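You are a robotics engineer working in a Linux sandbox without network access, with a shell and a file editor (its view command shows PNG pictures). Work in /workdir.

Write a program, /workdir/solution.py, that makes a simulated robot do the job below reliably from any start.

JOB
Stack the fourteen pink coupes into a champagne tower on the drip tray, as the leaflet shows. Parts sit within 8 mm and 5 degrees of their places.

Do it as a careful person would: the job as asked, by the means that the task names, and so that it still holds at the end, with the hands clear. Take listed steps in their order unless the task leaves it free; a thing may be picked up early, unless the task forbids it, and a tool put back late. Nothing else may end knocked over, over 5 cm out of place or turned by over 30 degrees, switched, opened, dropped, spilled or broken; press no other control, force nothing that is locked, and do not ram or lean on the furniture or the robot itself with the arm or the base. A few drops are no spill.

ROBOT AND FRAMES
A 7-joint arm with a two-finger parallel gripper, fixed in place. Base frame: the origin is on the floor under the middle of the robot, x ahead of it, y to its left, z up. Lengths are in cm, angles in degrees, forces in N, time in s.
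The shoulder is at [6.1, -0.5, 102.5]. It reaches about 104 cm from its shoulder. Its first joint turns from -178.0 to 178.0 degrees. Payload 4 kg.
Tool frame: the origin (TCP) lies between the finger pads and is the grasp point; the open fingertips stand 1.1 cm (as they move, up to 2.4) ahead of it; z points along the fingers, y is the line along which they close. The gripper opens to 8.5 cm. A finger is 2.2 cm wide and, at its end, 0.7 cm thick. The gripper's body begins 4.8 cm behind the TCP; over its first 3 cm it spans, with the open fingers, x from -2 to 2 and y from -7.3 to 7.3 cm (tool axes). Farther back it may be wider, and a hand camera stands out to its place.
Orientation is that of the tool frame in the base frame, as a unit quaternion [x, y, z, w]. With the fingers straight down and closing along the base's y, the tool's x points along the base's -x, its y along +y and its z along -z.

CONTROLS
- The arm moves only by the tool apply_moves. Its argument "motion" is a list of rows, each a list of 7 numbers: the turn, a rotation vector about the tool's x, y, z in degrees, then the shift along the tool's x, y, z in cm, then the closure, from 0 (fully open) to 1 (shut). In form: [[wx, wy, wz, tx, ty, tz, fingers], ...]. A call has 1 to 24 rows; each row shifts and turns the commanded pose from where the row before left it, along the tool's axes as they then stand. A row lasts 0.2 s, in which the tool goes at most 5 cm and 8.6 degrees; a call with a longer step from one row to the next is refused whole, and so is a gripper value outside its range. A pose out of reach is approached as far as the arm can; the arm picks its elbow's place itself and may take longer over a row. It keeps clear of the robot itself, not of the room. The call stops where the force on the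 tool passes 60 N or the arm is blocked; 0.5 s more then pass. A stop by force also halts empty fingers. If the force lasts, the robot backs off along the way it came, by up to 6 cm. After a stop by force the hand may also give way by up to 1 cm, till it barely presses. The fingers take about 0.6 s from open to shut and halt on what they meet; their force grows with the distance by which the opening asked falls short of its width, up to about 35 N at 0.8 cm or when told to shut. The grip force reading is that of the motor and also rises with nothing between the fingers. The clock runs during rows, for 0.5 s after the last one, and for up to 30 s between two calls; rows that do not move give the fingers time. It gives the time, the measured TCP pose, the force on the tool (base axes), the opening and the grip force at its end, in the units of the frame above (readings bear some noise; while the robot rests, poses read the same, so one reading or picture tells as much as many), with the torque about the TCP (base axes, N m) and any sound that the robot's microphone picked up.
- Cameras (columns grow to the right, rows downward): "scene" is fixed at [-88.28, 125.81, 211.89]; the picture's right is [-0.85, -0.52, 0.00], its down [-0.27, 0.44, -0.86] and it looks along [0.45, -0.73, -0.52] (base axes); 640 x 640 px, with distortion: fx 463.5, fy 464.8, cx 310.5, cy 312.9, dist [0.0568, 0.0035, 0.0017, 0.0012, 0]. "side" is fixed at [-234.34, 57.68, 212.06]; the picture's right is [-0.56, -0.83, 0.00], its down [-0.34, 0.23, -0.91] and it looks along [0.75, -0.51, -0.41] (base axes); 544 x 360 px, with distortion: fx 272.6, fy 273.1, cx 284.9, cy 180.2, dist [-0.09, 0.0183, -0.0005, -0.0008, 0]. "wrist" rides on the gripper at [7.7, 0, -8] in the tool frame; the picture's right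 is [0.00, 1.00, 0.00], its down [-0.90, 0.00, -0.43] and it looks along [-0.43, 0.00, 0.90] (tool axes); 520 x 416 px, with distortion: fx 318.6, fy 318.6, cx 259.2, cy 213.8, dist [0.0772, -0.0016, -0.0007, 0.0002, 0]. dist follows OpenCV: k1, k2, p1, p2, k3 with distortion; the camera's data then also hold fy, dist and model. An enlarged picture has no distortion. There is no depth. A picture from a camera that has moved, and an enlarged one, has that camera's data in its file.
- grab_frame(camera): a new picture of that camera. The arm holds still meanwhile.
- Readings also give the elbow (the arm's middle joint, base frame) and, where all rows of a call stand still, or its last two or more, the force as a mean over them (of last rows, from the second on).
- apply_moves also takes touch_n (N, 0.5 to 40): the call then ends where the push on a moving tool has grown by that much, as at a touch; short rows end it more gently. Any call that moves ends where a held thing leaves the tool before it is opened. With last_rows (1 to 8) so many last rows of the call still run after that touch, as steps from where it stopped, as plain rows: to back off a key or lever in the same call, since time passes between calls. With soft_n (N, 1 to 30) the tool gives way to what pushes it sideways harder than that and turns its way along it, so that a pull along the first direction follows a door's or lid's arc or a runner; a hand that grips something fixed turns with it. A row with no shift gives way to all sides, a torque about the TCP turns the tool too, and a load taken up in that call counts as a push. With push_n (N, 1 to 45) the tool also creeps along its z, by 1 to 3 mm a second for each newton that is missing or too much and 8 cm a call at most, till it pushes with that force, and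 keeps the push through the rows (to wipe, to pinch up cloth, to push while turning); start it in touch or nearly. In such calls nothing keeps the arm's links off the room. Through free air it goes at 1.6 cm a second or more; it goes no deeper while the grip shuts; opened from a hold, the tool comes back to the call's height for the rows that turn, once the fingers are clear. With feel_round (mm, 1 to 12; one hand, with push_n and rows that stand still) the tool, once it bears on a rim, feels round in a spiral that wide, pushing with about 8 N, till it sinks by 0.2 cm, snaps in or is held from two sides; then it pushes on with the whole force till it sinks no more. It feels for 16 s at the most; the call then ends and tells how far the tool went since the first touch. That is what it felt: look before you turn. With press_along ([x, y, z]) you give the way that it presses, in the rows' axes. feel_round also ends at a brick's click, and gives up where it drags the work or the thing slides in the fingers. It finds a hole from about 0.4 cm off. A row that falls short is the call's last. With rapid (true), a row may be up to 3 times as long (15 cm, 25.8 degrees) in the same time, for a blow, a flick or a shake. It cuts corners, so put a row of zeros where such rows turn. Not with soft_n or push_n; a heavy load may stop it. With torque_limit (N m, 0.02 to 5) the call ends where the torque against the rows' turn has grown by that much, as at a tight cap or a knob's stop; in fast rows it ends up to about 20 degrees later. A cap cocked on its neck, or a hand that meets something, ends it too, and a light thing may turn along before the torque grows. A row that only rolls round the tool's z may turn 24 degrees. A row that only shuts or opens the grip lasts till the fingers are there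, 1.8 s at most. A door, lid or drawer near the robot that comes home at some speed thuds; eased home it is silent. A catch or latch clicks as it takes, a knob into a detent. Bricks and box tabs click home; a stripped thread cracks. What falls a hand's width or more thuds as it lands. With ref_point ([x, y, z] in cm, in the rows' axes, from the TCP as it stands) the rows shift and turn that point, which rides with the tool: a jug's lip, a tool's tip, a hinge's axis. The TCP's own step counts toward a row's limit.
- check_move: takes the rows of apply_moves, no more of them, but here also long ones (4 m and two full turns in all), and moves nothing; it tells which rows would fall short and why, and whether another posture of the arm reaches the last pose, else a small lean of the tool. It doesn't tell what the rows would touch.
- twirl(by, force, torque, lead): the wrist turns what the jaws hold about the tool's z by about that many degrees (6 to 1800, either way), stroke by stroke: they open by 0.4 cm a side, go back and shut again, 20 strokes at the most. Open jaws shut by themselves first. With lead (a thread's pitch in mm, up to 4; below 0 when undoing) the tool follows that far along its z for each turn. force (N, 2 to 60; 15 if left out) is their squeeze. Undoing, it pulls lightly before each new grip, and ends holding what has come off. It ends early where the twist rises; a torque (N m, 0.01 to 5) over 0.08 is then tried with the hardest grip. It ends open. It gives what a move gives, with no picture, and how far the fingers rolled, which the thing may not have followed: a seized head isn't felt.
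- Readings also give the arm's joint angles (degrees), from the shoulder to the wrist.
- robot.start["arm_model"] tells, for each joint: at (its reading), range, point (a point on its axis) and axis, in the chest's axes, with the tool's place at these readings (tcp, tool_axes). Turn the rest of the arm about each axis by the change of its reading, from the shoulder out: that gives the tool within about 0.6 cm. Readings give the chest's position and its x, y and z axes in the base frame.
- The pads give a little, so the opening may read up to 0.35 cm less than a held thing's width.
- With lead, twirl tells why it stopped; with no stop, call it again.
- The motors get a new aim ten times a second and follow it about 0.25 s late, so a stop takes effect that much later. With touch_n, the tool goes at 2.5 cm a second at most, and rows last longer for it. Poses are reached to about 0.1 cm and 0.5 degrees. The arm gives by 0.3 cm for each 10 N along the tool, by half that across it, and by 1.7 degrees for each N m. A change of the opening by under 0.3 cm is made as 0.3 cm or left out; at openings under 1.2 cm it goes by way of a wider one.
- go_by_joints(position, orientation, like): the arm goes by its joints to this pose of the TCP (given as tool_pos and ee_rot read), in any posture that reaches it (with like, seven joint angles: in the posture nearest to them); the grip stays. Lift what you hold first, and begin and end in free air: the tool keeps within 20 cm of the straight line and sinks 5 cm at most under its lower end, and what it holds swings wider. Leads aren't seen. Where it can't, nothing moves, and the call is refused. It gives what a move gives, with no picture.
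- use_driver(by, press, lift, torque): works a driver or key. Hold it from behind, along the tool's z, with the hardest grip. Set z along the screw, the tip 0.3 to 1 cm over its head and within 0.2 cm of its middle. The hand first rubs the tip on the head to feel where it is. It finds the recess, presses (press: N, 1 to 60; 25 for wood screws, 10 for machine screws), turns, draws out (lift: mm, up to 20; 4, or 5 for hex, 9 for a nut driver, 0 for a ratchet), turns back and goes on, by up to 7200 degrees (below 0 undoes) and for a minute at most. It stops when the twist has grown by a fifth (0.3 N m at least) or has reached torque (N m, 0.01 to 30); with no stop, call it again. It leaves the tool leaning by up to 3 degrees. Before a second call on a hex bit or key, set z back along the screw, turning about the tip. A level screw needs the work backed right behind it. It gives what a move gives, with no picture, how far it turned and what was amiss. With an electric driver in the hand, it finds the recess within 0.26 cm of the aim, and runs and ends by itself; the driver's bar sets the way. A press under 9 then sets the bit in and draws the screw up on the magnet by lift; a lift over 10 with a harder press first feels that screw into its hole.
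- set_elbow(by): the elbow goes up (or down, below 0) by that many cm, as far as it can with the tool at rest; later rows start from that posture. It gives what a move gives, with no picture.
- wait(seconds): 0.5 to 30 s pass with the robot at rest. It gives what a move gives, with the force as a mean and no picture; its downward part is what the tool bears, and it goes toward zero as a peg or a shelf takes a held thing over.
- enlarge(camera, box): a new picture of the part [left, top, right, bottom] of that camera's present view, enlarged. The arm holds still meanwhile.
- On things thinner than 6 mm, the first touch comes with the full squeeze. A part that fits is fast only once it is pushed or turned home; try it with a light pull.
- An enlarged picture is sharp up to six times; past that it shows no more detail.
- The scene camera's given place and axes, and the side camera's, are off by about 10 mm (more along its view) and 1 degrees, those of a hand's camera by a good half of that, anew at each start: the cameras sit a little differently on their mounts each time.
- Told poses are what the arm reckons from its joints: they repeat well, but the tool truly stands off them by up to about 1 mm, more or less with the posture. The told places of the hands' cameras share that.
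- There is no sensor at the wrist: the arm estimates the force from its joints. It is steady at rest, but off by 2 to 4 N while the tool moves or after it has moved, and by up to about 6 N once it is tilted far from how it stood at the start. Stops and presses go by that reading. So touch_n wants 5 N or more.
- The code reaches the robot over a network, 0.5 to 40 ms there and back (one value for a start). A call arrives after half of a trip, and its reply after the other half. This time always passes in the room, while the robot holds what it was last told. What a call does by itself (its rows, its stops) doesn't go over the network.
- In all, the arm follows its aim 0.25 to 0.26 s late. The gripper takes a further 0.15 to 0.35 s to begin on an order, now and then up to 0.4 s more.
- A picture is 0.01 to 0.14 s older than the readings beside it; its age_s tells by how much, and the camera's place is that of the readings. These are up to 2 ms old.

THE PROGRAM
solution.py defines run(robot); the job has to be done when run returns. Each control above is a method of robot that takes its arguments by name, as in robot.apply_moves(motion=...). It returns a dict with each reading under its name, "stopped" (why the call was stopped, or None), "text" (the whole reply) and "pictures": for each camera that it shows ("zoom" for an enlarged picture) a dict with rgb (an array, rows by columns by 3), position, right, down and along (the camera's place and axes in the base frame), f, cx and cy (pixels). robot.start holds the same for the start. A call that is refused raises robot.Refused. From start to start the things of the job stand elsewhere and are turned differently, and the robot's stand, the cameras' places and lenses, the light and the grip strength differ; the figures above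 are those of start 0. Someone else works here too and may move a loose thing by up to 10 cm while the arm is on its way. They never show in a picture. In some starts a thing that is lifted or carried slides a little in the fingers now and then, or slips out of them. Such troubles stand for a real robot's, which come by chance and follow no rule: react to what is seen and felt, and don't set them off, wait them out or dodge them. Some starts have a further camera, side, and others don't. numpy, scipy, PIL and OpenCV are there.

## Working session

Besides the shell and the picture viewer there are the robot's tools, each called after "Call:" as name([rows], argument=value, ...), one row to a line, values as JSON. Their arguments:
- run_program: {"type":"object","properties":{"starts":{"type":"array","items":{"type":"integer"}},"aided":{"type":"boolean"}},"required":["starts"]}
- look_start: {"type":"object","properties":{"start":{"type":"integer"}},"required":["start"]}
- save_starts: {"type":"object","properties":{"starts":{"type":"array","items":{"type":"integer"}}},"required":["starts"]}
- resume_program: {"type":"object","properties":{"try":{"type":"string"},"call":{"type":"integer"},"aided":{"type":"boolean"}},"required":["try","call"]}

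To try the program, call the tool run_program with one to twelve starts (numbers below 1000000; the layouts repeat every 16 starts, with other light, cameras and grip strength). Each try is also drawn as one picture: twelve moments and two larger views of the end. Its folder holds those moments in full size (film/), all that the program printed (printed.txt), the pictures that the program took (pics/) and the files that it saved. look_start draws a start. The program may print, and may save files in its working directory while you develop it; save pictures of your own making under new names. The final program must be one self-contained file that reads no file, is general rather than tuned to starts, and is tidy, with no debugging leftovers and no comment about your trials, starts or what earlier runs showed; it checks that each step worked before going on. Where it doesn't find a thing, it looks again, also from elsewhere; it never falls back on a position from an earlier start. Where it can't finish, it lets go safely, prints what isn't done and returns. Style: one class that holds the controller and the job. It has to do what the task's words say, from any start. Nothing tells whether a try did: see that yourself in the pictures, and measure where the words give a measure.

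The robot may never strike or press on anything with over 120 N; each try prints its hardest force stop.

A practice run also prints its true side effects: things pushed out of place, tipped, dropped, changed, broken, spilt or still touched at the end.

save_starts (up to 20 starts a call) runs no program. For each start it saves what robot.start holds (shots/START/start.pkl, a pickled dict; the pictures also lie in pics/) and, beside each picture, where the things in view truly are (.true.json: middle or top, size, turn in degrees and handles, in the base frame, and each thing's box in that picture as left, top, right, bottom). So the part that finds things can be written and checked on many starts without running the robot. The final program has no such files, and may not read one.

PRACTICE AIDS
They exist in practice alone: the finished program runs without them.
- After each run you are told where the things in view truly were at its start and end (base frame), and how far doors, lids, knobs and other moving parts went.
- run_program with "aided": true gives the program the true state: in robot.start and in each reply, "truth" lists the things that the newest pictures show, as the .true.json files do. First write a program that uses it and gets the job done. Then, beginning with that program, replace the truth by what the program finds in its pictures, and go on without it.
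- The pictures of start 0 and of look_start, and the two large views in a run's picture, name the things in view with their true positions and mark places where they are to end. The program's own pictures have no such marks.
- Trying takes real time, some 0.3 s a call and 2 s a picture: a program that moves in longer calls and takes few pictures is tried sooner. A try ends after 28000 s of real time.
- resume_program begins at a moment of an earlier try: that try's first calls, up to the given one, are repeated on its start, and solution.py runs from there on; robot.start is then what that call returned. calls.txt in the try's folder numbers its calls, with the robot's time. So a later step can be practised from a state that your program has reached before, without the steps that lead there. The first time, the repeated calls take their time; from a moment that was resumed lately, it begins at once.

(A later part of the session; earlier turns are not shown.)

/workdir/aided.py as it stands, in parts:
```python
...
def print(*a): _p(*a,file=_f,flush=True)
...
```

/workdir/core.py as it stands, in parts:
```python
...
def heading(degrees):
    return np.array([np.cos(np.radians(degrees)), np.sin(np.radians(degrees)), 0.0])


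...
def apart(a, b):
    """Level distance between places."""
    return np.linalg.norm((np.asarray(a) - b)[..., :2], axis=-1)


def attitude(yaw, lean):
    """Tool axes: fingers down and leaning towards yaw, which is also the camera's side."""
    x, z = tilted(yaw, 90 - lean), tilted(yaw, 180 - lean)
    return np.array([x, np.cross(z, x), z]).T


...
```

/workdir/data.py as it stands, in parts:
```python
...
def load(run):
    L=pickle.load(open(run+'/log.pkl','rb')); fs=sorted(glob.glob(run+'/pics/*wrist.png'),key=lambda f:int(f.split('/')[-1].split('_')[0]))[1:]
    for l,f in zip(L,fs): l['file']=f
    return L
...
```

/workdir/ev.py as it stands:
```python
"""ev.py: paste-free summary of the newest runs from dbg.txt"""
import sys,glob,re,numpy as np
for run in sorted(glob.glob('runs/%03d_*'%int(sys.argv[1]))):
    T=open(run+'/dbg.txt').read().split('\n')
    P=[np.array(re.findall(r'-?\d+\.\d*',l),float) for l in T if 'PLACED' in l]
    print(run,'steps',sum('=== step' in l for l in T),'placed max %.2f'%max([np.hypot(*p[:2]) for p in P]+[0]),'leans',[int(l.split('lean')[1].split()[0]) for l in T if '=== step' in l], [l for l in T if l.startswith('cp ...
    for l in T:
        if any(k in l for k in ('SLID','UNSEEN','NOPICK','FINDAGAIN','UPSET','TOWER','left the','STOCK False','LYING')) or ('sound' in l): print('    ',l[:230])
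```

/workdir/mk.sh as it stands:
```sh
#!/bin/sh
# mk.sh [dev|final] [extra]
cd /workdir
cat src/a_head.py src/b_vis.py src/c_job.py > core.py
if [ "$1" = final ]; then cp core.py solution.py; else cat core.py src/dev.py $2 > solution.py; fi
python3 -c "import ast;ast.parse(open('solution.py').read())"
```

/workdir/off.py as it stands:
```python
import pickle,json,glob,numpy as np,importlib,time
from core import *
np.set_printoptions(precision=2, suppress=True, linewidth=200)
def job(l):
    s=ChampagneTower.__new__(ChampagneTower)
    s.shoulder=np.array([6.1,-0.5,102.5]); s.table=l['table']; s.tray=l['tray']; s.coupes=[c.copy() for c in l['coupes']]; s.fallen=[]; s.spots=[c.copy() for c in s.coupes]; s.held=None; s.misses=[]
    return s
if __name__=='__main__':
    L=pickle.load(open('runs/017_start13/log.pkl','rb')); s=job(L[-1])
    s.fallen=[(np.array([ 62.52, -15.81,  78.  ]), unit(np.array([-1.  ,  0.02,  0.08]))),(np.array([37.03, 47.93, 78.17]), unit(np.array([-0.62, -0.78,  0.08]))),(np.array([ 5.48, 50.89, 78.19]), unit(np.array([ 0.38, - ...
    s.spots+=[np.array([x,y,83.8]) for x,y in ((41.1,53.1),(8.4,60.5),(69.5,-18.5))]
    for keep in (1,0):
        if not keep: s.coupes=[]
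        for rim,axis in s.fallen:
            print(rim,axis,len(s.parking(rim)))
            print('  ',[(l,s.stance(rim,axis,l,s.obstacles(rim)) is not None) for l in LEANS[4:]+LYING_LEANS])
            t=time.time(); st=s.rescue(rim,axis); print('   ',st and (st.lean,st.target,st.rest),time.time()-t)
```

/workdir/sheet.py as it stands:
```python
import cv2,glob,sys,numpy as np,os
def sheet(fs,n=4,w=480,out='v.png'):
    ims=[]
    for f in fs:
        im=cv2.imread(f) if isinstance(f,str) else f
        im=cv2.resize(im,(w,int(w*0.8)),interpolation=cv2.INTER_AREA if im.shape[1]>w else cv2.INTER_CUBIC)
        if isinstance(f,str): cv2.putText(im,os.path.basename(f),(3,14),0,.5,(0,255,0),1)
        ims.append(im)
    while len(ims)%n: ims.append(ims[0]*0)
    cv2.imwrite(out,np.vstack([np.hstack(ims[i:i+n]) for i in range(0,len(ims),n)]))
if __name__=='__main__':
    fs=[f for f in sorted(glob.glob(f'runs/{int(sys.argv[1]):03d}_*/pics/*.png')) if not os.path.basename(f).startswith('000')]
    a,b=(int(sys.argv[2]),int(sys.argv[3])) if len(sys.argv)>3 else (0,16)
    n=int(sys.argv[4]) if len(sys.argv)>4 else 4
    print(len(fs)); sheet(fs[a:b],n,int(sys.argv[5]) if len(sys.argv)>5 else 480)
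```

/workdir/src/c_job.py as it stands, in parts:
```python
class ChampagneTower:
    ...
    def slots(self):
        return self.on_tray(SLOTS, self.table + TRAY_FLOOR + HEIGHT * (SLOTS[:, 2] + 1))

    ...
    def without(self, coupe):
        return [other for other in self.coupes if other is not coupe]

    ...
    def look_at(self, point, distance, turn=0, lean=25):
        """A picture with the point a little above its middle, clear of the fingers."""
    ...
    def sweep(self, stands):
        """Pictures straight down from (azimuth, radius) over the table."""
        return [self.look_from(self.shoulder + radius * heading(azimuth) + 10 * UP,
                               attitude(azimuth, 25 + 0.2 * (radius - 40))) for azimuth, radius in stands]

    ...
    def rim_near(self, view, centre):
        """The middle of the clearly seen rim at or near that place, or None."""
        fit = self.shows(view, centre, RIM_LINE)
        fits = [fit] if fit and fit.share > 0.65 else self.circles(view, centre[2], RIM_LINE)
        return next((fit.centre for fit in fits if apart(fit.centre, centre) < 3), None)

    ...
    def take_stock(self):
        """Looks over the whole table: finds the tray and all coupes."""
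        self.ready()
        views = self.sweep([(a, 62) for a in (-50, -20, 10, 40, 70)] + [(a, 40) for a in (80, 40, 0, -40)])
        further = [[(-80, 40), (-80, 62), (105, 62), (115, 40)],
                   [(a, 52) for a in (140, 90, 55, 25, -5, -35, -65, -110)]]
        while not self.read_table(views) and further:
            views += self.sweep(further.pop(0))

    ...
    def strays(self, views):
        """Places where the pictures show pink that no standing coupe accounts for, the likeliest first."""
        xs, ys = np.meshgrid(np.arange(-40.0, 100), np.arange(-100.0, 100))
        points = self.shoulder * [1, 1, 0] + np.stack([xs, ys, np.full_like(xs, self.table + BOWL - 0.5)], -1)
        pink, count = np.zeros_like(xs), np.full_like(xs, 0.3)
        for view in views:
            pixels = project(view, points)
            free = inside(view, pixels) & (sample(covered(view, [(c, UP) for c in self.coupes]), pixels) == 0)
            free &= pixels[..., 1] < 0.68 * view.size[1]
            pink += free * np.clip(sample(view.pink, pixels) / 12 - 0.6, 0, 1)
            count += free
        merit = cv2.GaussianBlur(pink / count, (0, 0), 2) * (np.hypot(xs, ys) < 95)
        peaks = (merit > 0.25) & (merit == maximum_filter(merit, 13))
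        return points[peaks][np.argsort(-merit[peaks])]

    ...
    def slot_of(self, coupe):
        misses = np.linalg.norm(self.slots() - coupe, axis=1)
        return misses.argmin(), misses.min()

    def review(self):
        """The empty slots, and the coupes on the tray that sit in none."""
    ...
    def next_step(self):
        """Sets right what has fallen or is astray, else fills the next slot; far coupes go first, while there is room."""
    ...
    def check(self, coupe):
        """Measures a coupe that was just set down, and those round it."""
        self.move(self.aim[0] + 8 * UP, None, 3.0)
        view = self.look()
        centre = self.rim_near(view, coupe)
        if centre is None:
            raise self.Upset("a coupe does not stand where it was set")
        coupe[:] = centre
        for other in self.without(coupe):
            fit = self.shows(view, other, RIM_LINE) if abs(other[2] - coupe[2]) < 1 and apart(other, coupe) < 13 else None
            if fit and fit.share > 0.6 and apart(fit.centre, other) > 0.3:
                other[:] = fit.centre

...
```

```bash
cd /workdir && python3 ev.py 19; python3 ev.py 20; grep -v '^      #' runs/019_start8/dbg.txt | cut -c1-200 | head -150
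```

```text
runs/019_start8 steps 20 placed max 39.08 leans [18, 66, 18, 10, -85, 50, 10, 0, 0, 0, 0, 0, 0, 0, 0, 0, 0, 0, 42, 0] []
     TOWER []
     LYING [42.09 53.5  77.51] [(array([41.8 , 51.72, 78.14]), array([-0.22, -0.97,  0.09]))] [(array([42.87, 56.48, 77.71]), np.float64(84.95016414030651))] []
     LYING [ 36.09 -44.5   77.51] [(array([ 37.25, -45.43,  78.13]), array([ 0.35, -0.93,  0.09]))] [(array([ 35.56, -40.86,  77.68]), np.float64(84.78747185408692))] []
     UPSET a coupe does not stand where it was set
     TOWER [(0, 0.09)]
     LYING [42.09 53.5  77.51] [(array([41.87, 51.68, 78.06]), array([-0.22, -0.97,  0.09]))] [(array([42.94, 56.44, 77.62]), np.float64(84.87081551615978))] []
     LYING [58.87 42.85 77.86] [(array([57.92, 44.57, 78.05]), array([-0.58,  0.81,  0.08]))] [(array([60.79, 40.61, 77.68]), np.float64(85.678224142987))] []
           #359 apply t 802.6 [44.51, -25.73, 87.16] q [-25  32  14  98  -9  51   9] F [-0.3, 0.3, -1.0] w 6.52 0.2 stopped in row 6: the held thing left the tool; the commande 
     UPSET a coupe slipped out of the fingers
     TOWER [(3, 0.09), (5, 0.06), (0, 0.07), (8, 0.12), (6, 0.09), (2, 0.09), (7, 0.04), (1, 0.01), (4, 0.08)]
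           #477 apply t 998.3 [33.03, -12.59, 95.04] q [ 35  10  69 121 -11  56  16] F [0.4, -0.6, -0.1] w 6.52 0.0 stopped in row 13: the held thing left the tool; the command 
     UPSET a coupe slipped out of the fingers
     TOWER [(9, 0.11), (11, 0.01), (12, 0.02), (10, 0.02), (6, 0.09), (0, 0.1), (2, 0.09), (8, 0.1), (3, 0.1), (5, 0.09), (7, 0.07), (1, 0.01), (4, 0.08)]
     LYING [ 92.09 -28.5   77.51] [] [] []
     STOCK False 9 13 [[49.1, 15.4, 94.1], [40.8, 15.5, 94.1], [40.6, 7.2, 94.1], [49.0, 6.9, 94.1], [36.6, 19.9, 84.3], [53.5, 19.3, 84.3], [53.0, 2.5, 84.3], [36.3, 3.0, 84.3], [45.0, 19.7, 84.3], [44.6, 2.9, 84.3], [36.4, 11.4, 84.3
     TOWER [(10, 0.02), (9, 0.11), (11, 0.01), (12, 0.02), (6, 0.09), (0, 0.11), (2, 0.1), (8, 0.11), (3, 0.1), (7, 0.07), (5, 0.09), (1, 0.03), (4, 0.08)]
     LYING [ 92.09 -28.5   77.51] [] [] []
     STOCK False 13 13 [[49.0, 6.9, 94.1], [49.1, 15.4, 94.1], [40.8, 15.5, 94.1], [40.6, 7.1, 94.1], [36.6, 19.9, 84.3], [53.5, 19.3, 84.3], [53.0, 2.5, 84.3], [36.3, 3.0, 84.3], [45.0, 19.7, 84.3], [36.4, 11.4, 84.3], [44.6, 2.9, 84.
     TOWER [(9, 0.13), (10, 0.03), (12, 0.03), (11, 0.02), (6, 0.1), (0, 0.08), (8, 0.09), (2, 0.08), (3, 0.12), (5, 0.09), (7, 0.09), (1, 0.03), (4, 0.08)]
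     STOCK False 21 13 [[49.1, 15.4, 94.1], [49.0, 6.9, 94.1], [40.6, 7.2, 94.1], [40.8, 15.5, 94.1], [36.6, 19.9, 84.3], [53.5, 19.3, 84.3], [36.3, 3.0, 84.3], [53.0, 2.5, 84.3], [45.0, 19.7, 84.3], [44.6, 2.9, 84.3], [36.4, 11.5, 84.
     UPSET no coupe can be brought to the next place
     TOWER [(10, 0.02), (11, 0.02), (12, 0.03), (9, 0.12), (6, 0.11), (0, 0.08), (8, 0.1), (2, 0.08), (3, 0.12), (5, 0.09), (7, 0.09), (1, 0.02), (4, 0.08)]
     LYING [ 32.09 -24.5   77.51] [(array([ 29.42, -25.01,  78.09]), array([-0.26, -0.96,  0.1 ]))] [(array([ 30.69, -20.3 ,  77.62]), np.float64(84.54403139807538))] []
     TOWER [(13, 0.14), (11, 0.04), (12, 0.04), (9, 0.14), (10, 0.03), (6, 0.11), (8, 0.09), (0, 0.07), (2, 0.09), (5, 0.15), (1, 0.02), (3, 0.12), (4, 0.08), (7, 0.09)]
runs/020_start13 steps 17 placed max 18.04 leans [18, 18, 10, 66, 10, 10, 0, 0, 0, -85, 58, 0, 0, 0, 0, 0, 0] []
     TOWER []
     LYING [ 64.1  -15.49  77.57] [(array([ 62.55, -15.73,  77.96]), array([-1.  ,  0.02,  0.08]))] [(array([ 67.44, -15.81,  77.54]), np.float64(85.12688670220115))] []
     LYING [16.1  66.51 77.57] [(array([17.3 , 67.17, 78.26]), array([0.88, 0.47, 0.09]))] [(array([12.98, 64.89, 77.82]), np.float64(84.83113351386068))] []
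        HELD SLID [-0.17  0.08  0.41] tilt [50.87 26.05] rim [17.21 67.01 97.76] share 0.66/0.67 foot 0.72
     UPSET a coupe does not stand where it was set
     TOWER [(2, 0.13), (0, 0.08), (1, 0.07)]
     LYING [ 64.1  -15.49  77.57] [(array([ 62.54, -15.79,  78.07]), array([-1.  ,  0.02,  0.08]))] [(array([ 67.43, -15.88,  77.68]), np.float64(85.53937424557252))] []
        HELD UNSEEN [0. 0. 0.] tilt [-57.11   1.  ] rim [ 62.48 -15.92  98.27] share 0.04/0.64 foot 0.22
     LYING [65.71  9.54 77.91] [(array([66.61, 11.21, 78.03]), array([0.37, 0.92, 0.09]))] [(array([64.78,  6.69, 77.58]), np.float64(84.72609447897783))] []
        HELD SLID [-0.07  0.17  0.38] tilt [21.6 52.9] rim [66.76 11.09 97.9 ] share 0.65/0.65 foot 0.71
        HELD SLID [0.33 0.1  0.42] tilt [-0.03 -0.05] rim [64.82  6.81 98.42] share 0.59/0.66 foot 0.59
     TOWER [(13, 0.21), (11, 0.17), (12, 0.2), (9, 0.2), (10, 0.15), (6, 0.08), (0, 0.1), (8, 0.18), (2, 0.12), (5, 0.17), (1, 0.07), (3, 0.17), (4, 0.2), (7, 0.12)]
CLEAR
CALIB [-0.52 -0.15  0.8 ] [-0.06  0.08  0.05] table 74.01 [44.87 11.22 -1.53]
CALIB [-0.53 -0.16  0.8 ] [-0.06  0.08  0.05] table 74.01 [44.87 11.22 -1.53]
TOWER []
STRAYS [[42.0, 54.0, 78.0], [36.0, -44.0, 78.0], [92.0, -28.0, 78.0]]
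LYING [42.09 53.5  77.51] [(array([41.8 , 51.72, 78.14]), array([-0.22, -0.97,  0.09]))] [(array([42.87, 56.48, 77.71]), np.float64(84.95016414030651))] []
LYING [ 36.09 -44.5   77.51] [(array([ 37.25, -45.43,  78.13]), array([ 0.35, -0.93,  0.09]))] [(array([ 35.56, -40.86,  77.68]), np.float64(84.78747185408692))] []
STOCK True 13 12 [[52.1, -36.4, 83.8], [64.7, -13.5, 83.8], [78.4, 24.2, 83.8], [44.6, 36.6, 83.8], [60.6, 40.5, 83.8], [30.8, 61.9, 83.8], [33.5, 46.5, 83.8], [32.9, 32.8, 83.8], [50.4, -11.6, 83.8],
=== step [78.36 24.15 83.81] -> [53.49 19.39 84.31] slot 0 lean 18 axis [0. 0. 1.] [0. 0. 1.] roll 0.00 turns [0, 0]
   HELD [ 0.03  0.01 -0.01] tilt [ 0.6  -0.13] rim [78.45 24.13 97.99] share 0.47/0.54 foot 0.88
   HELD [ 0.14 -0.03 -0.21] tilt [-0.75 -0.48] rim [53.56 19.53 98.23] share 0.42/0.52 foot 0.84
   HELD [ 0.13 -0.03 -0.18] tilt [-0.27  0.03] rim [53.57 19.36 84.51] share 0.43/0.53 foot 0.89
   PLACED 0 [ 0.01 -0.08  0.  ]
=== step [ 37.25 -45.43  78.13] -> [78.36 24.15 83.81] slot 0 lean 66 axis [ 0.35 -0.93  0.09] [0. 0. 1.] roll 0.01 turns [-14, 0]
   HELD [-0.06 -0.01  0.22] tilt [ 19.84 -53.55] rim [ 37.15 -45.62  97.82] share 0.67/0.69 foot 0.66
   HELD [ 0.2 -0.   0.3] tilt [-0.06  0.37] rim [78.55 24.12 98.36] share 0.69/0.69 foot 0.69
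   HELD [ 0.18 -0.    0.35] tilt [ 0.78 -0.31] rim [78.42 24.17 83.76] share 0.69/0.69 foot 0.69
UPSET a coupe does not stand where it was set
CLEAR
TOWER [(0, 0.09)]
STRAYS [[42.0, 54.0, 78.0]]
LYING [42.09 53.5  77.51] [(array([41.87, 51.68, 78.06]), array([-0.22, -0.97,  0.09]))] [(array([42.94, 56.44, 77.62]), np.float64(84.87081551615978))] []
STOCK True 9 13 [[52.1, -36.4, 83.8], [64.7, -13.6, 83.8], [78.3, 24.2, 83.8], [60.6, 40.5, 83.8], [44.6, 36.6, 83.8], [30.8, 61.9, 83.8], [33.6, 46.5, 83.8], [32.9, 32.8, 83.8], [50.4, -11.6, 83.8], 
=== step [78.26 24.25 83.81] -> [53.27 10.99 84.31] slot 1 lean 18 axis [0. 0. 1.] [0. 0. 1.] roll 0.00 turns [0, 45]
   HELD [0.04 0.03 0.09] tilt [ 0.18 -0.11] rim [78.29 24.17 97.9 ] share 0.48/0.54 foot 0.90
   HELD [ 0.12  0.08 -0.13] tilt [-0.06  0.23] rim [53.26 10.92 98.16] share 0.43/0.53 foot 0.82
   HELD [ 0.15  0.05 -0.11] tilt [0.19 0.06] rim [53.34 11.04 84.52] share 0.44/0.53 foot 0.95
   PLACED 1 [ 0.04 -0.    0.  ]
=== step [60.6  40.54 83.81] -> [53.04  2.6  84.31] slot 2 lean 10 axis [0. 0. 1.] [0. 0. 1.] roll 0.00 turns [0, 55]
   HELD [ 0.09  0.05 -0.16] tilt [-0.3   0.86] rim [60.79 40.48 98.17] share 0.43/0.50 foot 0.87
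   HELD [ 0.12  0.11 -0.16] tilt [-0.28 -0.18] rim [53.21  2.64 98.15] share 0.43/0.50 foot 0.89
   HELD [ 0.1   0.11 -0.17] tilt [-0.13  0.53] rim [53.12  2.59 84.44] share 0.44/0.50 foot 0.86
   PLACED 2 [-0.01 -0.09  0.  ]
=== step [41.87 51.68 78.06] -> [57.67 44.45 78.01] slot 0 lean -85 axis [-0.22 -0.97  0.09] [-0.6   0.8   0.08] roll -0.03 turns [22, -95]
   HELD [-0.1   0.05  0.15] tilt [-13.3  -55.57] rim [41.7  51.54 97.98] share 0.42/0.68 foot 0.19
LYING [58.87 42.85 77.86] [(array([57.92, 44.57, 78.05]), array([-0.58,  0.81,  0.08]))] [(array([60.79, 40.61, 77.68]), np.float64(85.678224142987))] []
=== step [57.92 44.57 78.05] -> [60.6  40.54 83.81] slot 0 lean 50 axis [-0.58  0.81  0.08] [0. 0. 1.] roll 0.17 turns [84, 0]
   HELD [-0.05  0.15  0.19] tilt [-33.26  46.46] rim [58.21 44.74 98.  ] share 0.61/0.62 foot 0.88
   HELD [0.21 0.03 0.25] tilt [0.53 0.17] rim [60.74 40.81 98.26] share 0.64/0.64 foot 0.89
   HELD [0.22 0.03 0.25] tilt [ 0.37 -0.05] rim [60.71 40.6  83.79] share 0.64/0.64 foot 0.80
   PLACED 0 [ 7.15 21.24 -0.5 ]
=== step [60.64 40.63 83.81] -> [45.1  19.62 84.31] slot 3 lean 10 axis [0. 0. 1.] [0. 0. 1.] roll 0.00 turns [0, -5]
   HELD [ 0.05  0.04 -0.03] tilt [-0.57  0.52] rim [60.68 40.59 98.14] share 0.50/0.50 foot 0.92
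   HELD [-0.02  0.06  0.01] tilt [0.64 0.3 ] rim [45.2  19.5  98.07] share 0.49/0.51 foot 0.93
   HELD [ 0.    0.02 -0.01] tilt [ 0.23 -0.07] rim [45.12 19.69 84.3 ] share 0.51/0.51 foot 0.92
   PLACED 3 [-0.02  0.06  0.  ]
=== step [30.84 61.92 83.81] -> [44.87 11.22 84.31] slot 4 lean 0 axis [0. 0. 1.] [0. 0. 1.] roll 0.00 turns [0, 25]
   HELD [0.   0.05 0.03] tilt [0.67 0.04] rim [30.94 61.98 97.98] share 0.35/0.50 foot 0.92
   HELD [-0.06  0.02  0.06] tilt [-0.   -0.59] rim [44.81 11.21 98.07] share 0.46/0.50 foot 0.73
   HELD [-0.02  0.   -0.  ] tilt [-0.21 -0.15] rim [44.95 11.28 84.32] share 0.48/0.49 foot 0.63
   PLACED 4 [0.1  0.02 0.  ]
=== step [ 64.68 -13.55  83.81] -> [44.65  2.82 84.31] slot 5 lean 0 axis [0. 0. 1.] [0. 0. 1.] roll 0.00 turns [0, 35]
   HELD [-0.03  0.01  0.07] tilt [-0.22  0.05] rim [ 64.67 -13.54  98.03] share 0.44/0.50 foot 0.72
   HELD [-0.03  0.14  0.11] tilt [ 0.12 -0.72] rim [44.71  2.75 98.08] share 0.50/0.51 foot 0.65
   HELD [-0.02  0.13 -0.11] tilt [0.7  0.77] rim [44.66  2.74 84.33] share 0.47/0.48 foot 0.64
   HELD [-0.    0.12 -0.  ] tilt [ 0.31 -0.04] rim [44.69  2.75 85.7 ] share 0.49/0.49 foot 0.68
   HELD [-0.01  0.08 -0.01] tilt [0.85 0.76] rim [44.67  2.75 84.33] share 0.48/0.49 foot 0.62
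   PLACED 5 [-0.04  0.03  0.  ]
=== step [ 52.14 -36.35  83.81] -> [36.7  19.84 84.31] slot 6 lean 0 axis [0. 0. 1.] [0. 0. 1.] roll 0.00 turns [0, -15]
   HELD [ 0.01 -0.08  0.03] tilt [-0.19 -0.3 ] rim [ 52.22 -36.27  97.98] share 0.50/0.50 foot 0.74
   HELD [-0.01 -0.04  0.07] tilt [0.31 0.28] rim [36.75 19.73 98.09] share 0.46/0.51 foot 0.65
   HELD [ 0.04 -0.04  0.03] tilt [-0.31 -0.32] rim [36.91 19.84 84.29] share 0.49/0.50 foot 0.60
   HELD [ 0.06 -0.03  0.11] tilt [ 0.12 -0.22] rim [36.89 19.85 85.72] share 0.49/0.51 foot 0.64
   HELD [ 0.01 -0.05  0.01] tilt [0.06 0.12] rim [36.75 19.83 84.3 ] share 0.46/0.50 foot 0.29
   PLACED 6 [-0.03  0.01  0.  ]
=== step [33.57 46.52 83.81] -> [36.47 11.44 84.31] slot 7 lean 0 axis [0. 0. 1.] [0. 0. 1.] roll 0.00 turns [0, 20]
   HELD [0.   0.09 0.03] tilt [-0.02 -0.16] rim [33.78 46.5  98.07] share 0.43/0.50 foot 0.69
   HELD [0.02 0.07 0.06] tilt [-0.18 -0.31] rim [36.54 11.49 98.04] share 0.47/0.50 foot 0.72
   HELD [0.   0.06 0.01] tilt [ 0.75 -0.13] rim [36.49 11.47 84.34] share 0.50/0.50 foot 0.61
   PLACED 7 [ 0.01 -0.01  0.  ]
=== step [44.62 36.58 83.81] -> [36.25  3.05 84.31] slot 8 lean 0 axis [0. 0. 1.] [0. 0. 1.] roll 0.00 turns [0, 35]
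   HELD [0.02 0.03 0.05] tilt [-0.16  0.02] rim [44.7  36.52 98.04] share 0.49/0.50 foot 0.62
   HELD [-0.03  0.06  0.06] tilt [ 0.34 -0.41] rim [36.2   3.01 97.99] share 0.48/0.50 foot 0.71
   HELD [ 0.01  0.01 -0.  ] tilt [-0.02  0.43] rim [36.36  3.   84.32] share 0.50/0.50 foot 0.67
   PLACED 8 [ 0.09 -0.09  0.  ]
=== step [ 44.56 -25.72  83.81] -> [49.18 15.3  94.11] slot 9 lean 0 axis [0. 0. 1.] [0. 0. 1.] roll 0.00 turns [0, 0]
UPSET a coupe slipped out of the fingers
CLEAR
TOWER [(3, 0.09), (5, 0.06), (0, 0.07), (8, 0.12), (6, 0.09), (2, 0.09), (7, 0.04), (1, 0.01), (4, 0.08)]
STRAYS []
STOCK True 9 14 [[32.9, 32.8, 83.8], [50.4, -11.6, 83.8], [33.0, -12.6, 83.8], [44.5, -26.3, 83.8], [33.0, -23.5, 83.8], [45.1, 19.7, 84.3], [44.6, 2.9, 84.3], [53.5, 19.3, 84.3], [36.3, 3.0, 84.3], [
=== step [ 44.49 -26.34  83.81] -> [49.18 15.3  94.11] slot 9 lean 0 axis [0. 0. 1.] [0. 0. 1.] roll 0.00 turns [0, 0]
   HELD [0.02 0.06 0.1 ] tilt [-0.05  0.2 ] rim [ 44.49 -26.31  98.03] share 0.48/0.50 foot 0.77
   HELD [0.06 0.11 0.06] tilt [0.02 0.72] rim [49.27 15.25 98.04] share 0.47/0.51 foot 0.56
   HELD [ 0.03  0.11 -0.03] tilt [ 0.51 -0.32] rim [49.15 15.35 94.11] share 0.48/0.49 foot 0.63
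   PLACED 9 [-0.    0.08  0.  ]
=== step [ 50.38 -11.63  83.81] -> [48.96  6.91 94.11] slot 10 lean 0 axis [0. 0. 1.] [0. 0. 1.] roll 0.00 turns [0, 50]
   HELD [-0.06 -0.05  0.16] tilt [-0.27 -0.17] rim [ 50.34 -11.68 107.7 ] share 0.46/0.51 foot 0.77
   HELD [-0.03  0.1   0.17] tilt [0.21 0.04] rim [ 49.05   6.85 107.9 ] share 0.48/0.52 foot 0.61
   HELD [0.02 0.07 0.09] tilt [ 0.17 -0.12] rim [49.07  6.89 94.08] share 0.47/0.50 foot 0.44
   PLACED 10 [ 0.03 -0.03  0.  ]
=== step [32.9  32.8  83.81] -> [40.78 15.53 94.11] slot 11 lean 0 axis [0. 0. 1.] [0. 0. 1.] roll 0.00 turns [0, -10]
   HELD [-0.    0.12  0.09] tilt [-0.68  0.17] rim [ 33.02  32.76 107.85] share 0.41/0.50 foot 0.70
   HELD [0.04 0.06 0.08] tilt [0.32 0.58] rim [ 40.84  15.63 107.91] share 0.46/0.49 foot 0.67
   HELD [ 0.04  0.09 -0.05] tilt [ 0.58 -0.18] rim [40.85 15.48 94.12] share 0.48/0.49 foot 0.57
   PLACED 11 [ 0.02 -0.04  0.  ]
=== step [ 32.89 -23.46  83.81] -> [40.56  7.13 94.11] slot 12 lean 0 axis [0. 0. 1.] [0. 0. 1.] roll 0.00 turns [0, 30]
   HELD [-0.08 -0.03  0.11] tilt [0.31 0.21] rim [ 32.98 -23.42 107.74] share 0.51/0.51 foot 0.69
   HELD [-0.07  0.1   0.18] tilt [-0.74  0.92] rim [ 40.59   7.07 107.86] share 0.46/0.52 foot 0.60
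   HELD [-0.08  0.08  0.14] tilt [0.1  0.06] rim [40.54  7.11 94.08] share 0.46/0.52 foot 0.60
   PLACED 12 [ 0.03 -0.01  0.  ]
=== step [ 33.03 -12.58  83.81] -> [ 44.87  11.22 103.91] slot 13 lean 0 axis [0. 0. 1.] [0. 0. 1.] roll 0.00 turns [0, 0]
UPSET a coupe slipped out of the fingers
CLEAR
TOWER [(9, 0.11), (11, 0.01), (12, 0.02), (10, 0.02), (6, 0.09), (0, 0.1), (2, 0.09), (8, 0.1), (3, 0.1), (5, 0.09), (7, 0.07), (1, 0.01), (4, 0.08)]
STRAYS [[92.0, -28.0, 78.0]]
LYING [ 92.09 -28.5   77.51] [] [] []
STOCK False 9 13 [[49.1, 15.4, 94.1], [40.8, 15.5, 94.1], [40.6, 7.2, 94.1], [49.0, 6.9, 94.1], [36.6, 19.9, 84.3], [53.5, 19.3, 84.3], [53.0, 2.5, 84.3], [36.3, 3.0, 84.3], [45.0, 19.7, 84.3], [44.6,
TOWER [(10, 0.02), (9, 0.11), (11, 0.01), (12, 0.02), (6, 0.09), (0, 0.11), (2, 0.1), (8, 0.11), (3, 0.1), (7, 0.07), (5, 0.09), (1, 0.03), (4, 0.08)]
STRAYS [[92.0, -28.0, 78.0]]
LYING [ 92.09 -28.5   77.51] [] [] []
STOCK False 13 13 [[49.0, 6.9, 94.1], [49.1, 15.4, 94.1], [40.8, 15.5, 94.1], [40.6, 7.1, 94.1], [36.6, 19.9, 84.3], [53.5, 19.3, 84.3], [53.0, 2.5, 84.3], [36.3, 3.0, 84.3], [45.0, 19.7, 84.3], [36.4
TOWER [(9, 0.13), (10, 0.03), (12, 0.03), (11, 0.02), (6, 0.1), (0, 0.08), (8, 0.09), (2, 0.08), (3, 0.12), (5, 0.09), (7, 0.09), (1, 0.03), (4, 0.08)]
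STRAYS []
STOCK False 21 13 [[49.1, 15.4, 94.1], [49.0, 6.9, 94.1], [40.6, 7.2, 94.1], [40.8, 15.5, 94.1], [36.6, 19.9, 84.3], [53.5, 19.3, 84.3], [36.3, 3.0, 84.3], [53.0, 2.5, 84.3], [45.0, 19.7, 84.3], [44.6
UPSET no coupe can be brought to the next place
CLEAR
TOWER [(10, 0.02), (11, 0.02), (12, 0.03), (9, 0.12), (6, 0.11), (0, 0.08), (8, 0.1), (2, 0.08), (3, 0.12), (5, 0.09), (7, 0.09), (1, 0.02), (4, 0.08)]
STRAYS [[32.0, -24.0, 78.0]]
LYING [ 32.09 -24.5   77.51] [(array([ 29.42, -25.01,  78.09]), array([-0.26, -0.96,  0.1 ]))] [(array([ 30.69, -20.3 ,  77.62]), np.float64(84.54403139807538))] []
STOCK True 9 13 [[49.0, 6.9, 94.1], [40.8, 15.5, 94.1], [40.6, 7.2, 94.1], [49.1, 15.4, 94.1], [36.6, 19.9, 84.3], [53.5, 19.3, 84.3], [36.3, 3.0, 84.3], [53.0, 2.5, 84.3], [45.0, 19.7, 84.3], [44.6, 
=== step [ 29.42 -25.01  78.09] -> [ 52.14 -36.35  83.81] slot 2 lean 42 axis [-0.26 -0.96  0.1 ] [0. 0. 1.] roll 0.02 turns [-59, 0]
   HELD [-0.    0.02  0.21] tilt [-16.73 -54.53] rim [ 29.48 -24.95 107.7 ] share 0.56/0.60 foot 0.90
   HELD [ 0.28 -0.02  0.21] tilt [0.19 0.07] rim [ 52.39 -36.34 108.17] share 0.52/0.60 foot 0.99
   HELD [ 0.25 -0.04  0.18] tilt [ 0.23 -0.21] rim [ 52.16 -36.49  83.78] share 0.56/0.60 foot 0.94
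   PLACED 2 [ -0.91 -39.07  -0.5 ]
=== step [ 52.13 -36.48  83.81] -> [ 44.87  11.22 103.91] slot 13 lean 0 axis [0. 0. 1.] [0. 0. 1.] roll 0.00 turns [0, 0]
   HELD [-0.03 -0.02  0.03] tilt [ 0.65 -0.75] rim [ 52.15 -36.46 107.85] share 0.46/0.48 foot 0.74
   HELD [ 0.01  0.04 -0.08] tilt [-0.76 -0.1 ] rim [ 44.94  11.15 108.02] share 0.45/0.47 foot 0.54
   HELD [-0.01  0.04 -0.14] tilt [-0.    0.24] rim [ 44.93  11.17 103.92] share 0.46/0.47 foot 0.50
   PLACED 13 [ 0.12 -0.08  0.  ]
TOWER [(13, 0.14), (11, 0.04), (12, 0.04), (9, 0.14), (10, 0.03), (6, 0.11), (8, 0.09), (0, 0.07), (2, 0.09), (5, 0.15), (1, 0.02), (3, 0.12), (4, 0.08), (7, 0.09)]
```

```bash
cd /workdir && sed -n '1,12p' runs/020_start13/dbg.txt | cut -c1-200; ls runs/020_start13/pics | head -5; grep -n "#47[0-9]\|#48[0-9]\|#49[0-9]\|#50[0-9]" runs/019_start8/dbg.txt | cut -c1-220; ls runs/019_start8/pics | sed -n '1,3p'; python3 - <<'E'
import pickle
L=pickle.load(open('runs/019_start8/log.pkl','rb'))
print([(i,l['n']) for i,l in enumerate(L) if 470<l['n']<520])
E
```

```text
CLEAR
      #1 apply t 439.3 [8.23, 60.5, 97.75] q [ 83  33 -12  77  14  55  16] F [0.4, -1.5, -1.6] w 8.47 0.2  
      #2 apply t 440.4 [7.98, 54.48, 103.78] q [ 82  22 -14  83  13  60  17] F [-0.5, -1.3, 1.3] w 8.47 0.1  
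      #3 apply t 441.6 [7.82, 48.53, 109.79] q [ 79  13 -15  85  10  67  20] F [0.7, -2.8, -0.7] w 8.47 0.2  
      #4 apply t 442.7 [7.81, 48.56, 115.81] q [ 79  13 -16  74   9  78  21] F [-0.1, -1.7, -2.4] w 8.47 0.1  
      #5 go_by t 444.5 [28.61, 38.43, 114.54] q [58  0 -1 94  0 61  1] F [0.0, 0.7, -0.4] w 8.47 0.1  
      #6 apply t 449.8 [59.76, -21.61, 113.13] q [  1  18  34  79 -16  58  12] F [1.0, -0.9, 0.0] w 8.47 0.1  
      #7 apply t 452.5 [46.06, -47.91, 112.71] q [-25  25  42  72 -24  60  17] F [-1.5, -2.5, 0.5] w 8.47 0.0  
      #9 apply t 455.7 [64.47, -21.61, 112.6] q [  0  23  33  72 -19  59  13] F [-0.4, -2.7, -1.5] w 8.47 0.0  
      #11 apply t 458.9 [67.15, 10.31, 112.5] q [ 24  22  24  73 -13  58   9] F [0.0, -2.9, 1.0] w 8.47 0.0  
      #13 apply t 462.0 [53.55, 39.35, 112.48] q [48 21 13 73 -7 57  6] F [1.0, -1.4, 0.3] w 8.47 0.2  
      #15 apply t 465.2 [27.28, 57.7, 112.48] q [71 21  3 73 -2 57  2] F [0.5, -2.5, 0.6] w 8.47 0.1  
246_wrist.json
246_wrist.png
254_wrist.json
254_wrist.png
257_wrist.json
421:      #470 apply t 988.4 [33.02, -12.63, 94.62] q [ 35  11  70 122 -12  55  17] F [-0.5, -0.3, 0.8] w 8.53 0.1  
422:      #472 apply t 990.2 [33.03, -12.61, 86.59] q [ 20  22  58 130 -29  42  35] F [0.0, -0.6, 1.0] w 8.53 0.0  
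423:      #474 apply t 991.2 [32.98, -12.61, 85.7] q [ 18  24  57 130 -31  40  37] F [0.0, -0.4, 1.5] w 8.53 0.0  
424:      #475 apply t 994.1 [32.99, -12.59, 81.55] q [ 10  29  48 133 -41  33  45] F [1.2, -0.3, 1.3] w 8.53 0.2  
425:      #476 apply t 995.2 [32.98, -12.58, 81.58] q [ 10  29  48 133 -41  33  45] F [1.0, 0.6, 1.9] w 7.75 23.2  
426:      #477 apply t 998.3 [33.03, -12.59, 95.04] q [ 35  10  69 121 -11  56  16] F [0.4, -0.6, -0.1] w 6.52 0.0 stopped in row 13: the held thing left the tool; the command 
429:      #478 apply t 999.4 [33.03, -12.59, 95.04] q [ 35  10  69 121 -11  56  16] F [0.1, -0.2, -0.1] w 8.53 0.1  
430:      #479 apply t 1000.5 [33.03, -12.62, 101.07] q [ 43  -1  69 114   1  66   2] F [0.6, -0.2, -2.0] w 8.53 0.0  
431:      #480 apply t 1001.6 [33.05, -12.6, 107.09] q [ 43  -7  63 105   6  78  -6] F [-0.2, 0.1, -1.2] w 8.53 0.0  
432:      #481 apply t 1002.8 [33.08, -12.63, 113.13] q [45 -9 61 94  8 89 -8] F [0.7, -0.9, -0.9] w 8.53 0.1  
433:      #482 go_by t 1006.6 [47.14, -18.95, 114.51] q [-3  1 22 93 -1 62  2] F [1.2, 0.0, 0.1] w 8.53 0.0  
434:      #483 apply t 1009.7 [45.99, -47.95, 112.58] q [-30  23  32  72 -19  59  13] F [1.6, 0.0, -0.5] w 8.53 0.1  
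435:      #485 apply t 1012.9 [64.4, -21.77, 112.59] q [ -6  22  24  73 -14  57  10] F [1.0, -2.1, -0.6] w 8.53 0.0  
436:      #487 apply t 1016.0 [67.13, 10.32, 112.54] q [17 21 12 73 -7 57  5] F [0.3, -0.6, -0.4] w 8.53 0.1  
437:      #489 apply t 1019.1 [53.57, 39.37, 112.5] q [41 21  2 73 -1 57  2] F [0.9, -1.5, -0.3] w 8.53 0.0  
438:      #491 apply t 1022.3 [27.2, 57.66, 112.54] q [64 21 -9 73  5 56 -3] F [0.8, -2.1, 0.7] w 8.53 0.0  
439:      #493 apply t 1025.0 [13.07, 38.74, 112.53] q [ 62  -7 -14 103  -4  58   4] F [0.4, -0.5, 0.5] w 8.53 0.0  
440:      #495 apply t 1027.8 [36.75, 25.21, 112.51] q [ 47  -6   8 103   0  58   1] F [0.6, 0.7, 1.6] w 8.53 0.1  
441:      #497 apply t 1030.5 [46.17, -0.52, 112.57] q [ 27  -7  25 103   4  58  -3] F [0.2, 0.7, -1.2] w 8.53 0.1  
442:      #499 apply t 1033.2 [36.78, -26.24, 112.59] q [ 11  -9  43 103  11  59 -10] F [1.6, 0.7, -1.5] w 8.53 0.1  
443:      #501 go_by t 1037.2 [40.55, -29.42, 114.51] q [-22   1  20  93  -1  62   2] F [0.8, 0.3, 0.1] w 8.53 0.1  
444:      #502 apply t 1041.3 [41.79, 17.63, 115.15] q [  34   15  -15   75   27   99 -109] F [0.9, -0.8, -0.3] w 8.53 0.0  
445:      #504 apply t 1045.1 [38.09, 9.16, 115.13] q [ 27 -16   8 106   4  65  -3] F [1.0, 0.2, 0.3] w 8.53 0.1  
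446:      #506 apply t 1048.8 [45.74, 4.12, 115.28] q [ 18  17  44  76 -33 104 118] F [0.1, -1.6, 0.5] w 8.53 0.0  
449:      #508 apply t 1055.0 [62.0, -14.8, 106.43] q [ 15  47  73  55 -43  97 -23] F [-0.2, -0.9, 0.6] w 8.53 0.1  
450:      #509 apply t 1057.7 [65.38, -24.18, 103.51] q [ -9  58  71  27 -58 110 -81] F [-0.1, 0.2, -0.3] w 8.53 0.1  
098_wrist.json
098_wrist.png
101_wrist.json
[(151, 471), (152, 473), (153, 484), (154, 486), (155, 488), (156, 490), (157, 492), (158, 494), (159, 496), (160, 498), (161, 500), (162, 503), (163, 505), (164, 507), (165, 510), (166, 515), (167, 517)]
```

```bash
cd /workdir && python3 - <<'E'
from sheet import sheet
import glob,pickle
fs=sorted(glob.glob('runs/019_start8/pics/*wrist.png'),key=lambda f:int(f.split('/')[-1].split('_')[0]))
L=pickle.load(open('runs/019_start8/log.pkl','rb')); print(len(fs),len(L))
off=len(fs)-len(L)
idx=[i for i,l in enumerate(L) if l['tag'] and abs(l['p'][2]-112.5)<.5 and l['n']>480 and l['p'][1]<0]
print([(i,L[i]['n'],L[i]['p'].round().tolist()) for i in idx])
sheet([fs[i+off] for i in idx][:12],4,400)
E
```

```text
219 219
[(153, 484, [46.0, -48.0, 113.0]), (154, 486, [64.0, -22.0, 113.0]), (160, 498, [46.0, -1.0, 113.0]), (161, 500, [37.0, -26.0, 113.0]), (168, 520, [13.0, -40.0, 113.0]), (169, 522, [17.0, -62.0, 112.0]), (182, 557, [58.0, -5.0, 113.0]), (183, 559, [49.0, -30.0, 112.0]), (184, 561, [28.0, -48.0, 113.0]), (185, 563, [-12.0, -49.0, 113.0]), (189, 575, [46.0, -48.0, 112.0]), (190, 577, [64.0, -22.0, 112.0]), (196, 589, [46.0, -0.0, 112.0]), (197, 591, [37.0, -26.0, 113.0])]
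```

View /workdir/v.png

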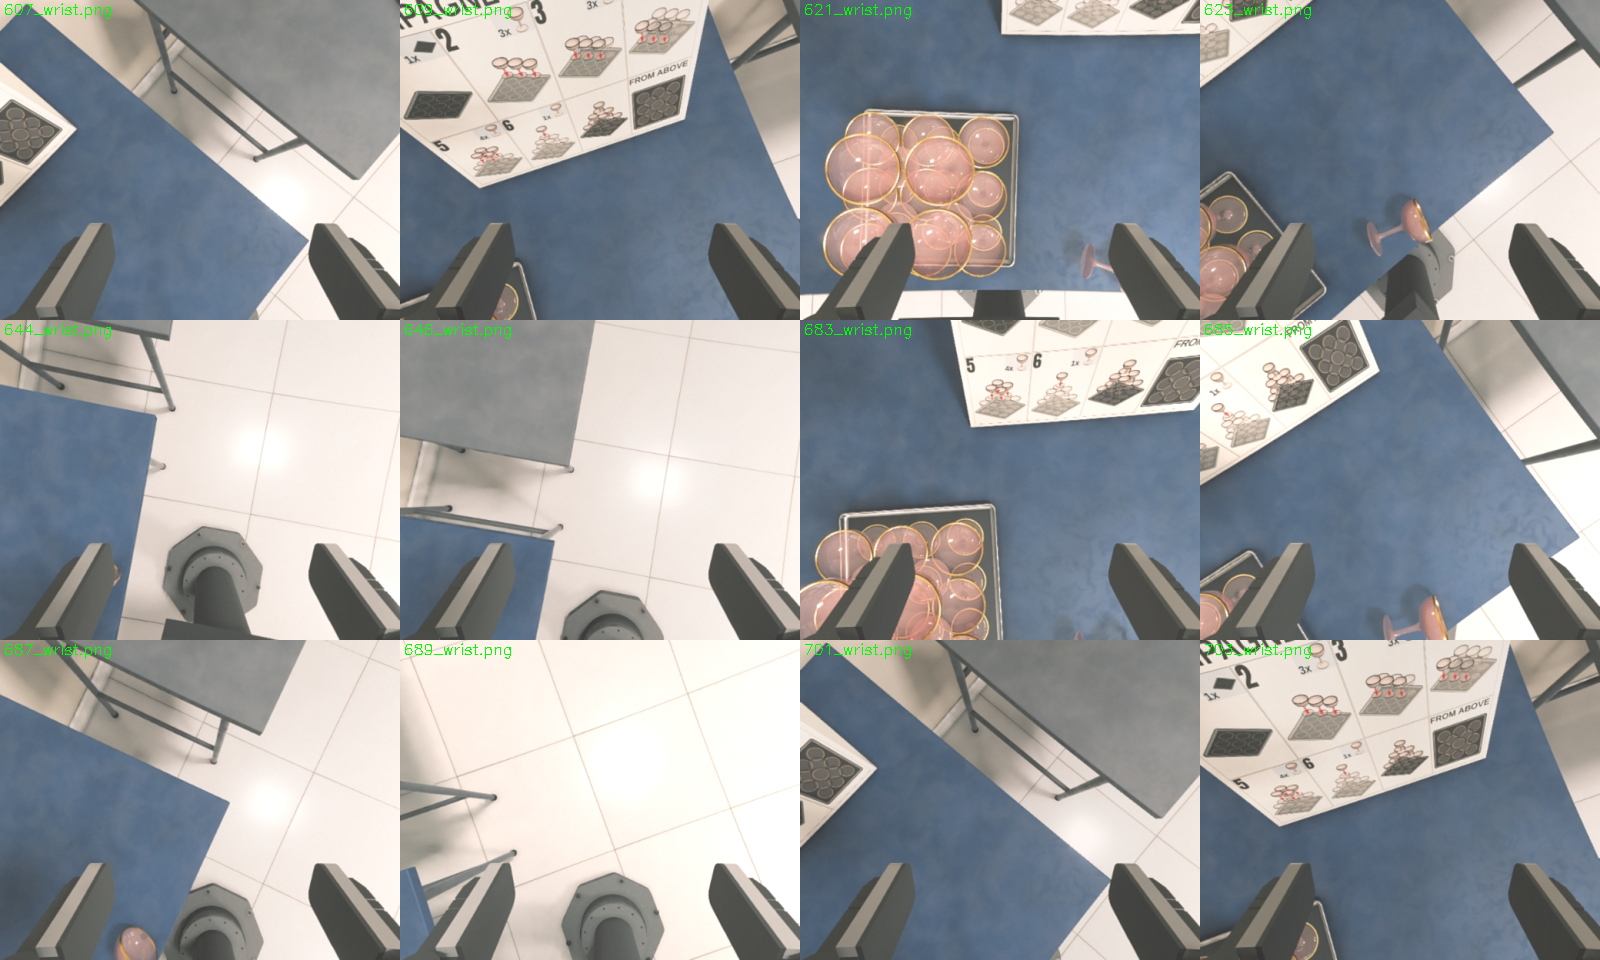

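```bash
cd /workdir && python3 - <<'E'
p='src/c_job.py'; s=open(p).read()
def rep(a,b):
    global s
    assert s.count(a)==1,(s.count(a),a)
    s=s.replace(a,b)
rep('''attitude(azimuth, 25 + 0.2 * (radius - 40)))''','''attitude(azimuth, 25 + 0.4 * (radius - 51)))''')
rep('''        further = [[(-80, 40), (-80, 62), (105, 62), (115, 40)],
''','''        further = [[(-80, 62)] + [(a, 34) for a in (-65, -20, 20, 60, 105)] + [(105, 62)],
''')
rep('''            free &= pixels[..., 1] < 0.68 * view.size[1]
''','''            free &= (pixels[..., 1] < 0.68 * view.size[1]) | (np.abs(pixels[..., 0] / view.size[0] - 0.5) < 0.2)
''')
rep('''        """Places where the pictures show pink that no standing coupe accounts for, the likeliest first."""''',
'''        """Where the pictures, beside the fingers, show pink that no standing coupe accounts for; the likeliest first."""''')
rep('''        centre = self.rim_near(view, coupe)
        if centre is None:
            raise''','''        centre = self.rim_near(view, coupe)
        if centre is None:
            view = self.look_at(coupe, 28)
            centre = self.rim_near(view, coupe)
        if centre is None:
            raise''')
open(p,'w').write(s)
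E
./mk.sh dev
cat > t11.py <<'E'
from off import *
import collections,multiprocessing as mp
LL=[next(x for x in pickle.load(open(r+'/log.pkl','rb')) if len(x['coupes'])>=14) for r in sorted(glob.glob('runs/015_*'))]
def one(seed):
    rng=np.random.default_rng(seed); s=job(LL[seed%12]); n=rng.integers(3,15)
    s.coupes=list(s.slots()[:n])+s.coupes[n:]
    for k in rng.choice(n,rng.integers(1,3),replace=False):
        for _ in range(100):
            p=s.coupes[k]+rng.uniform(.45,2.5)*heading(rng.uniform(0,360))
            if all(abs(o[2]-p[2])>1 or apart(o,p)>8 for o in s.without(s.coupes[k])): s.coupes[k]=p; break
    leans=[]
    for _ in range(56):
        if s.review()==([],[]): return seed,'ok',len(leans)-14+n
        st=s.next_step()
        if st is None: return seed,'stuck',n,s.review(),[s.slot_of(c) for c in s.review()[1]]
        leans.append(st.lean); s.coupes=s.without(st.coupe)+[st.target.copy()]
    return seed,'loop',n
if __name__=='__main__':
    R=mp.Pool().map(one,range(200))
    print(collections.Counter(r[1] for r in R), collections.Counter(r[2] for r in R if r[1]=='ok'))
    for r in R:
        if r[1]!='ok': print(r)
E
OMP_NUM_THREADS=1 OPENBLAS_NUM_THREADS=1 timeout 550 python3 t11.py
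```

```text
Counter({'ok': 178, 'stuck': 12, 'loop': 10}) Counter({np.int64(2): 70, np.int64(1): 65, np.int64(3): 20, np.int64(5): 9, np.int64(0): 5, np.int64(4): 3, np.int64(6): 2, np.int64(8): 2, np.int64(7): 1, np.int64(9): 1})
(5, 'loop', np.int64(11))
(7, 'loop', np.int64(14))
(19, 'stuck', np.int64(10), ([3, 10, 11, 12, 13], [array([37.92, 29.88, 84.36])]), [(np.int64(3), np.float64(2.0968291379977173))])
(20, 'stuck', np.int64(13), ([3, 11, 13], [array([47.79,  9.65, 84.32])]), [(np.int64(3), np.float64(1.7623624576090124))])
(26, 'stuck', np.int64(13), ([7, 12, 13], [array([ 33.07, -16.14,  84.45])]), [(np.int64(7), np.float64(2.11688616280735))])
(29, 'loop', np.int64(14))
(39, 'stuck', np.int64(14), ([7], [array([29.42, 28.93, 84.33])]), [(np.int64(7), np.float64(1.7907585763343705))])
(45, 'stuck', np.int64(14), ([7, 9, 13], [array([40.51, 20.9 , 84.31])]), [(np.int64(7), np.float64(1.8261167015998343))])
(55, 'loop', np.int64(14))
(66, 'stuck', np.int64(14), ([3, 9, 13], [array([37.15, 32.2 , 84.34])]), [(np.int64(3), np.float64(2.4370787052290894))])
(67, 'loop', np.int64(12))
(80, 'loop', np.int64(13))
(86, 'loop', np.int64(14))
(89, 'stuck', np.int64(13), ([3, 10, 11, 13], [array([44.64, 21.21, 84.38])]), [(np.int64(3), np.float64(1.8051826789274785))])
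(91, 'stuck', np.int64(11), ([3, 11, 12, 13], [array([37.7 , 30.02, 84.36])]), [(np.int64(3), np.float64(2.3597687560670186))])
(99, 'stuck', np.int64(14), ([7, 9], [array([28.83, 28.6 , 84.33])]), [(np.int64(7), np.float64(2.442982062879237))])
(100, 'stuck', np.int64(12), ([7, 9, 10, 12, 13], [array([ 37.4 , -11.33,  84.35])]), [(np.int64(7), np.float64(1.5244476877667381))])
(132, 'loop', np.int64(13))
(134, 'loop', np.int64(12))
(136, 'loop', np.int64(14))
(159, 'stuck', np.int64(13), ([7, 10, 12, 13], [array([29.36, 28.85, 84.33])]), [(np.int64(7), np.float64(1.8892546706800633))])
(169, 'stuck', np.int64(13), ([7, 13], [array([31.32, 30.55, 84.4 ])]), [(np.int64(7), np.float64(2.32322457826661))])
```

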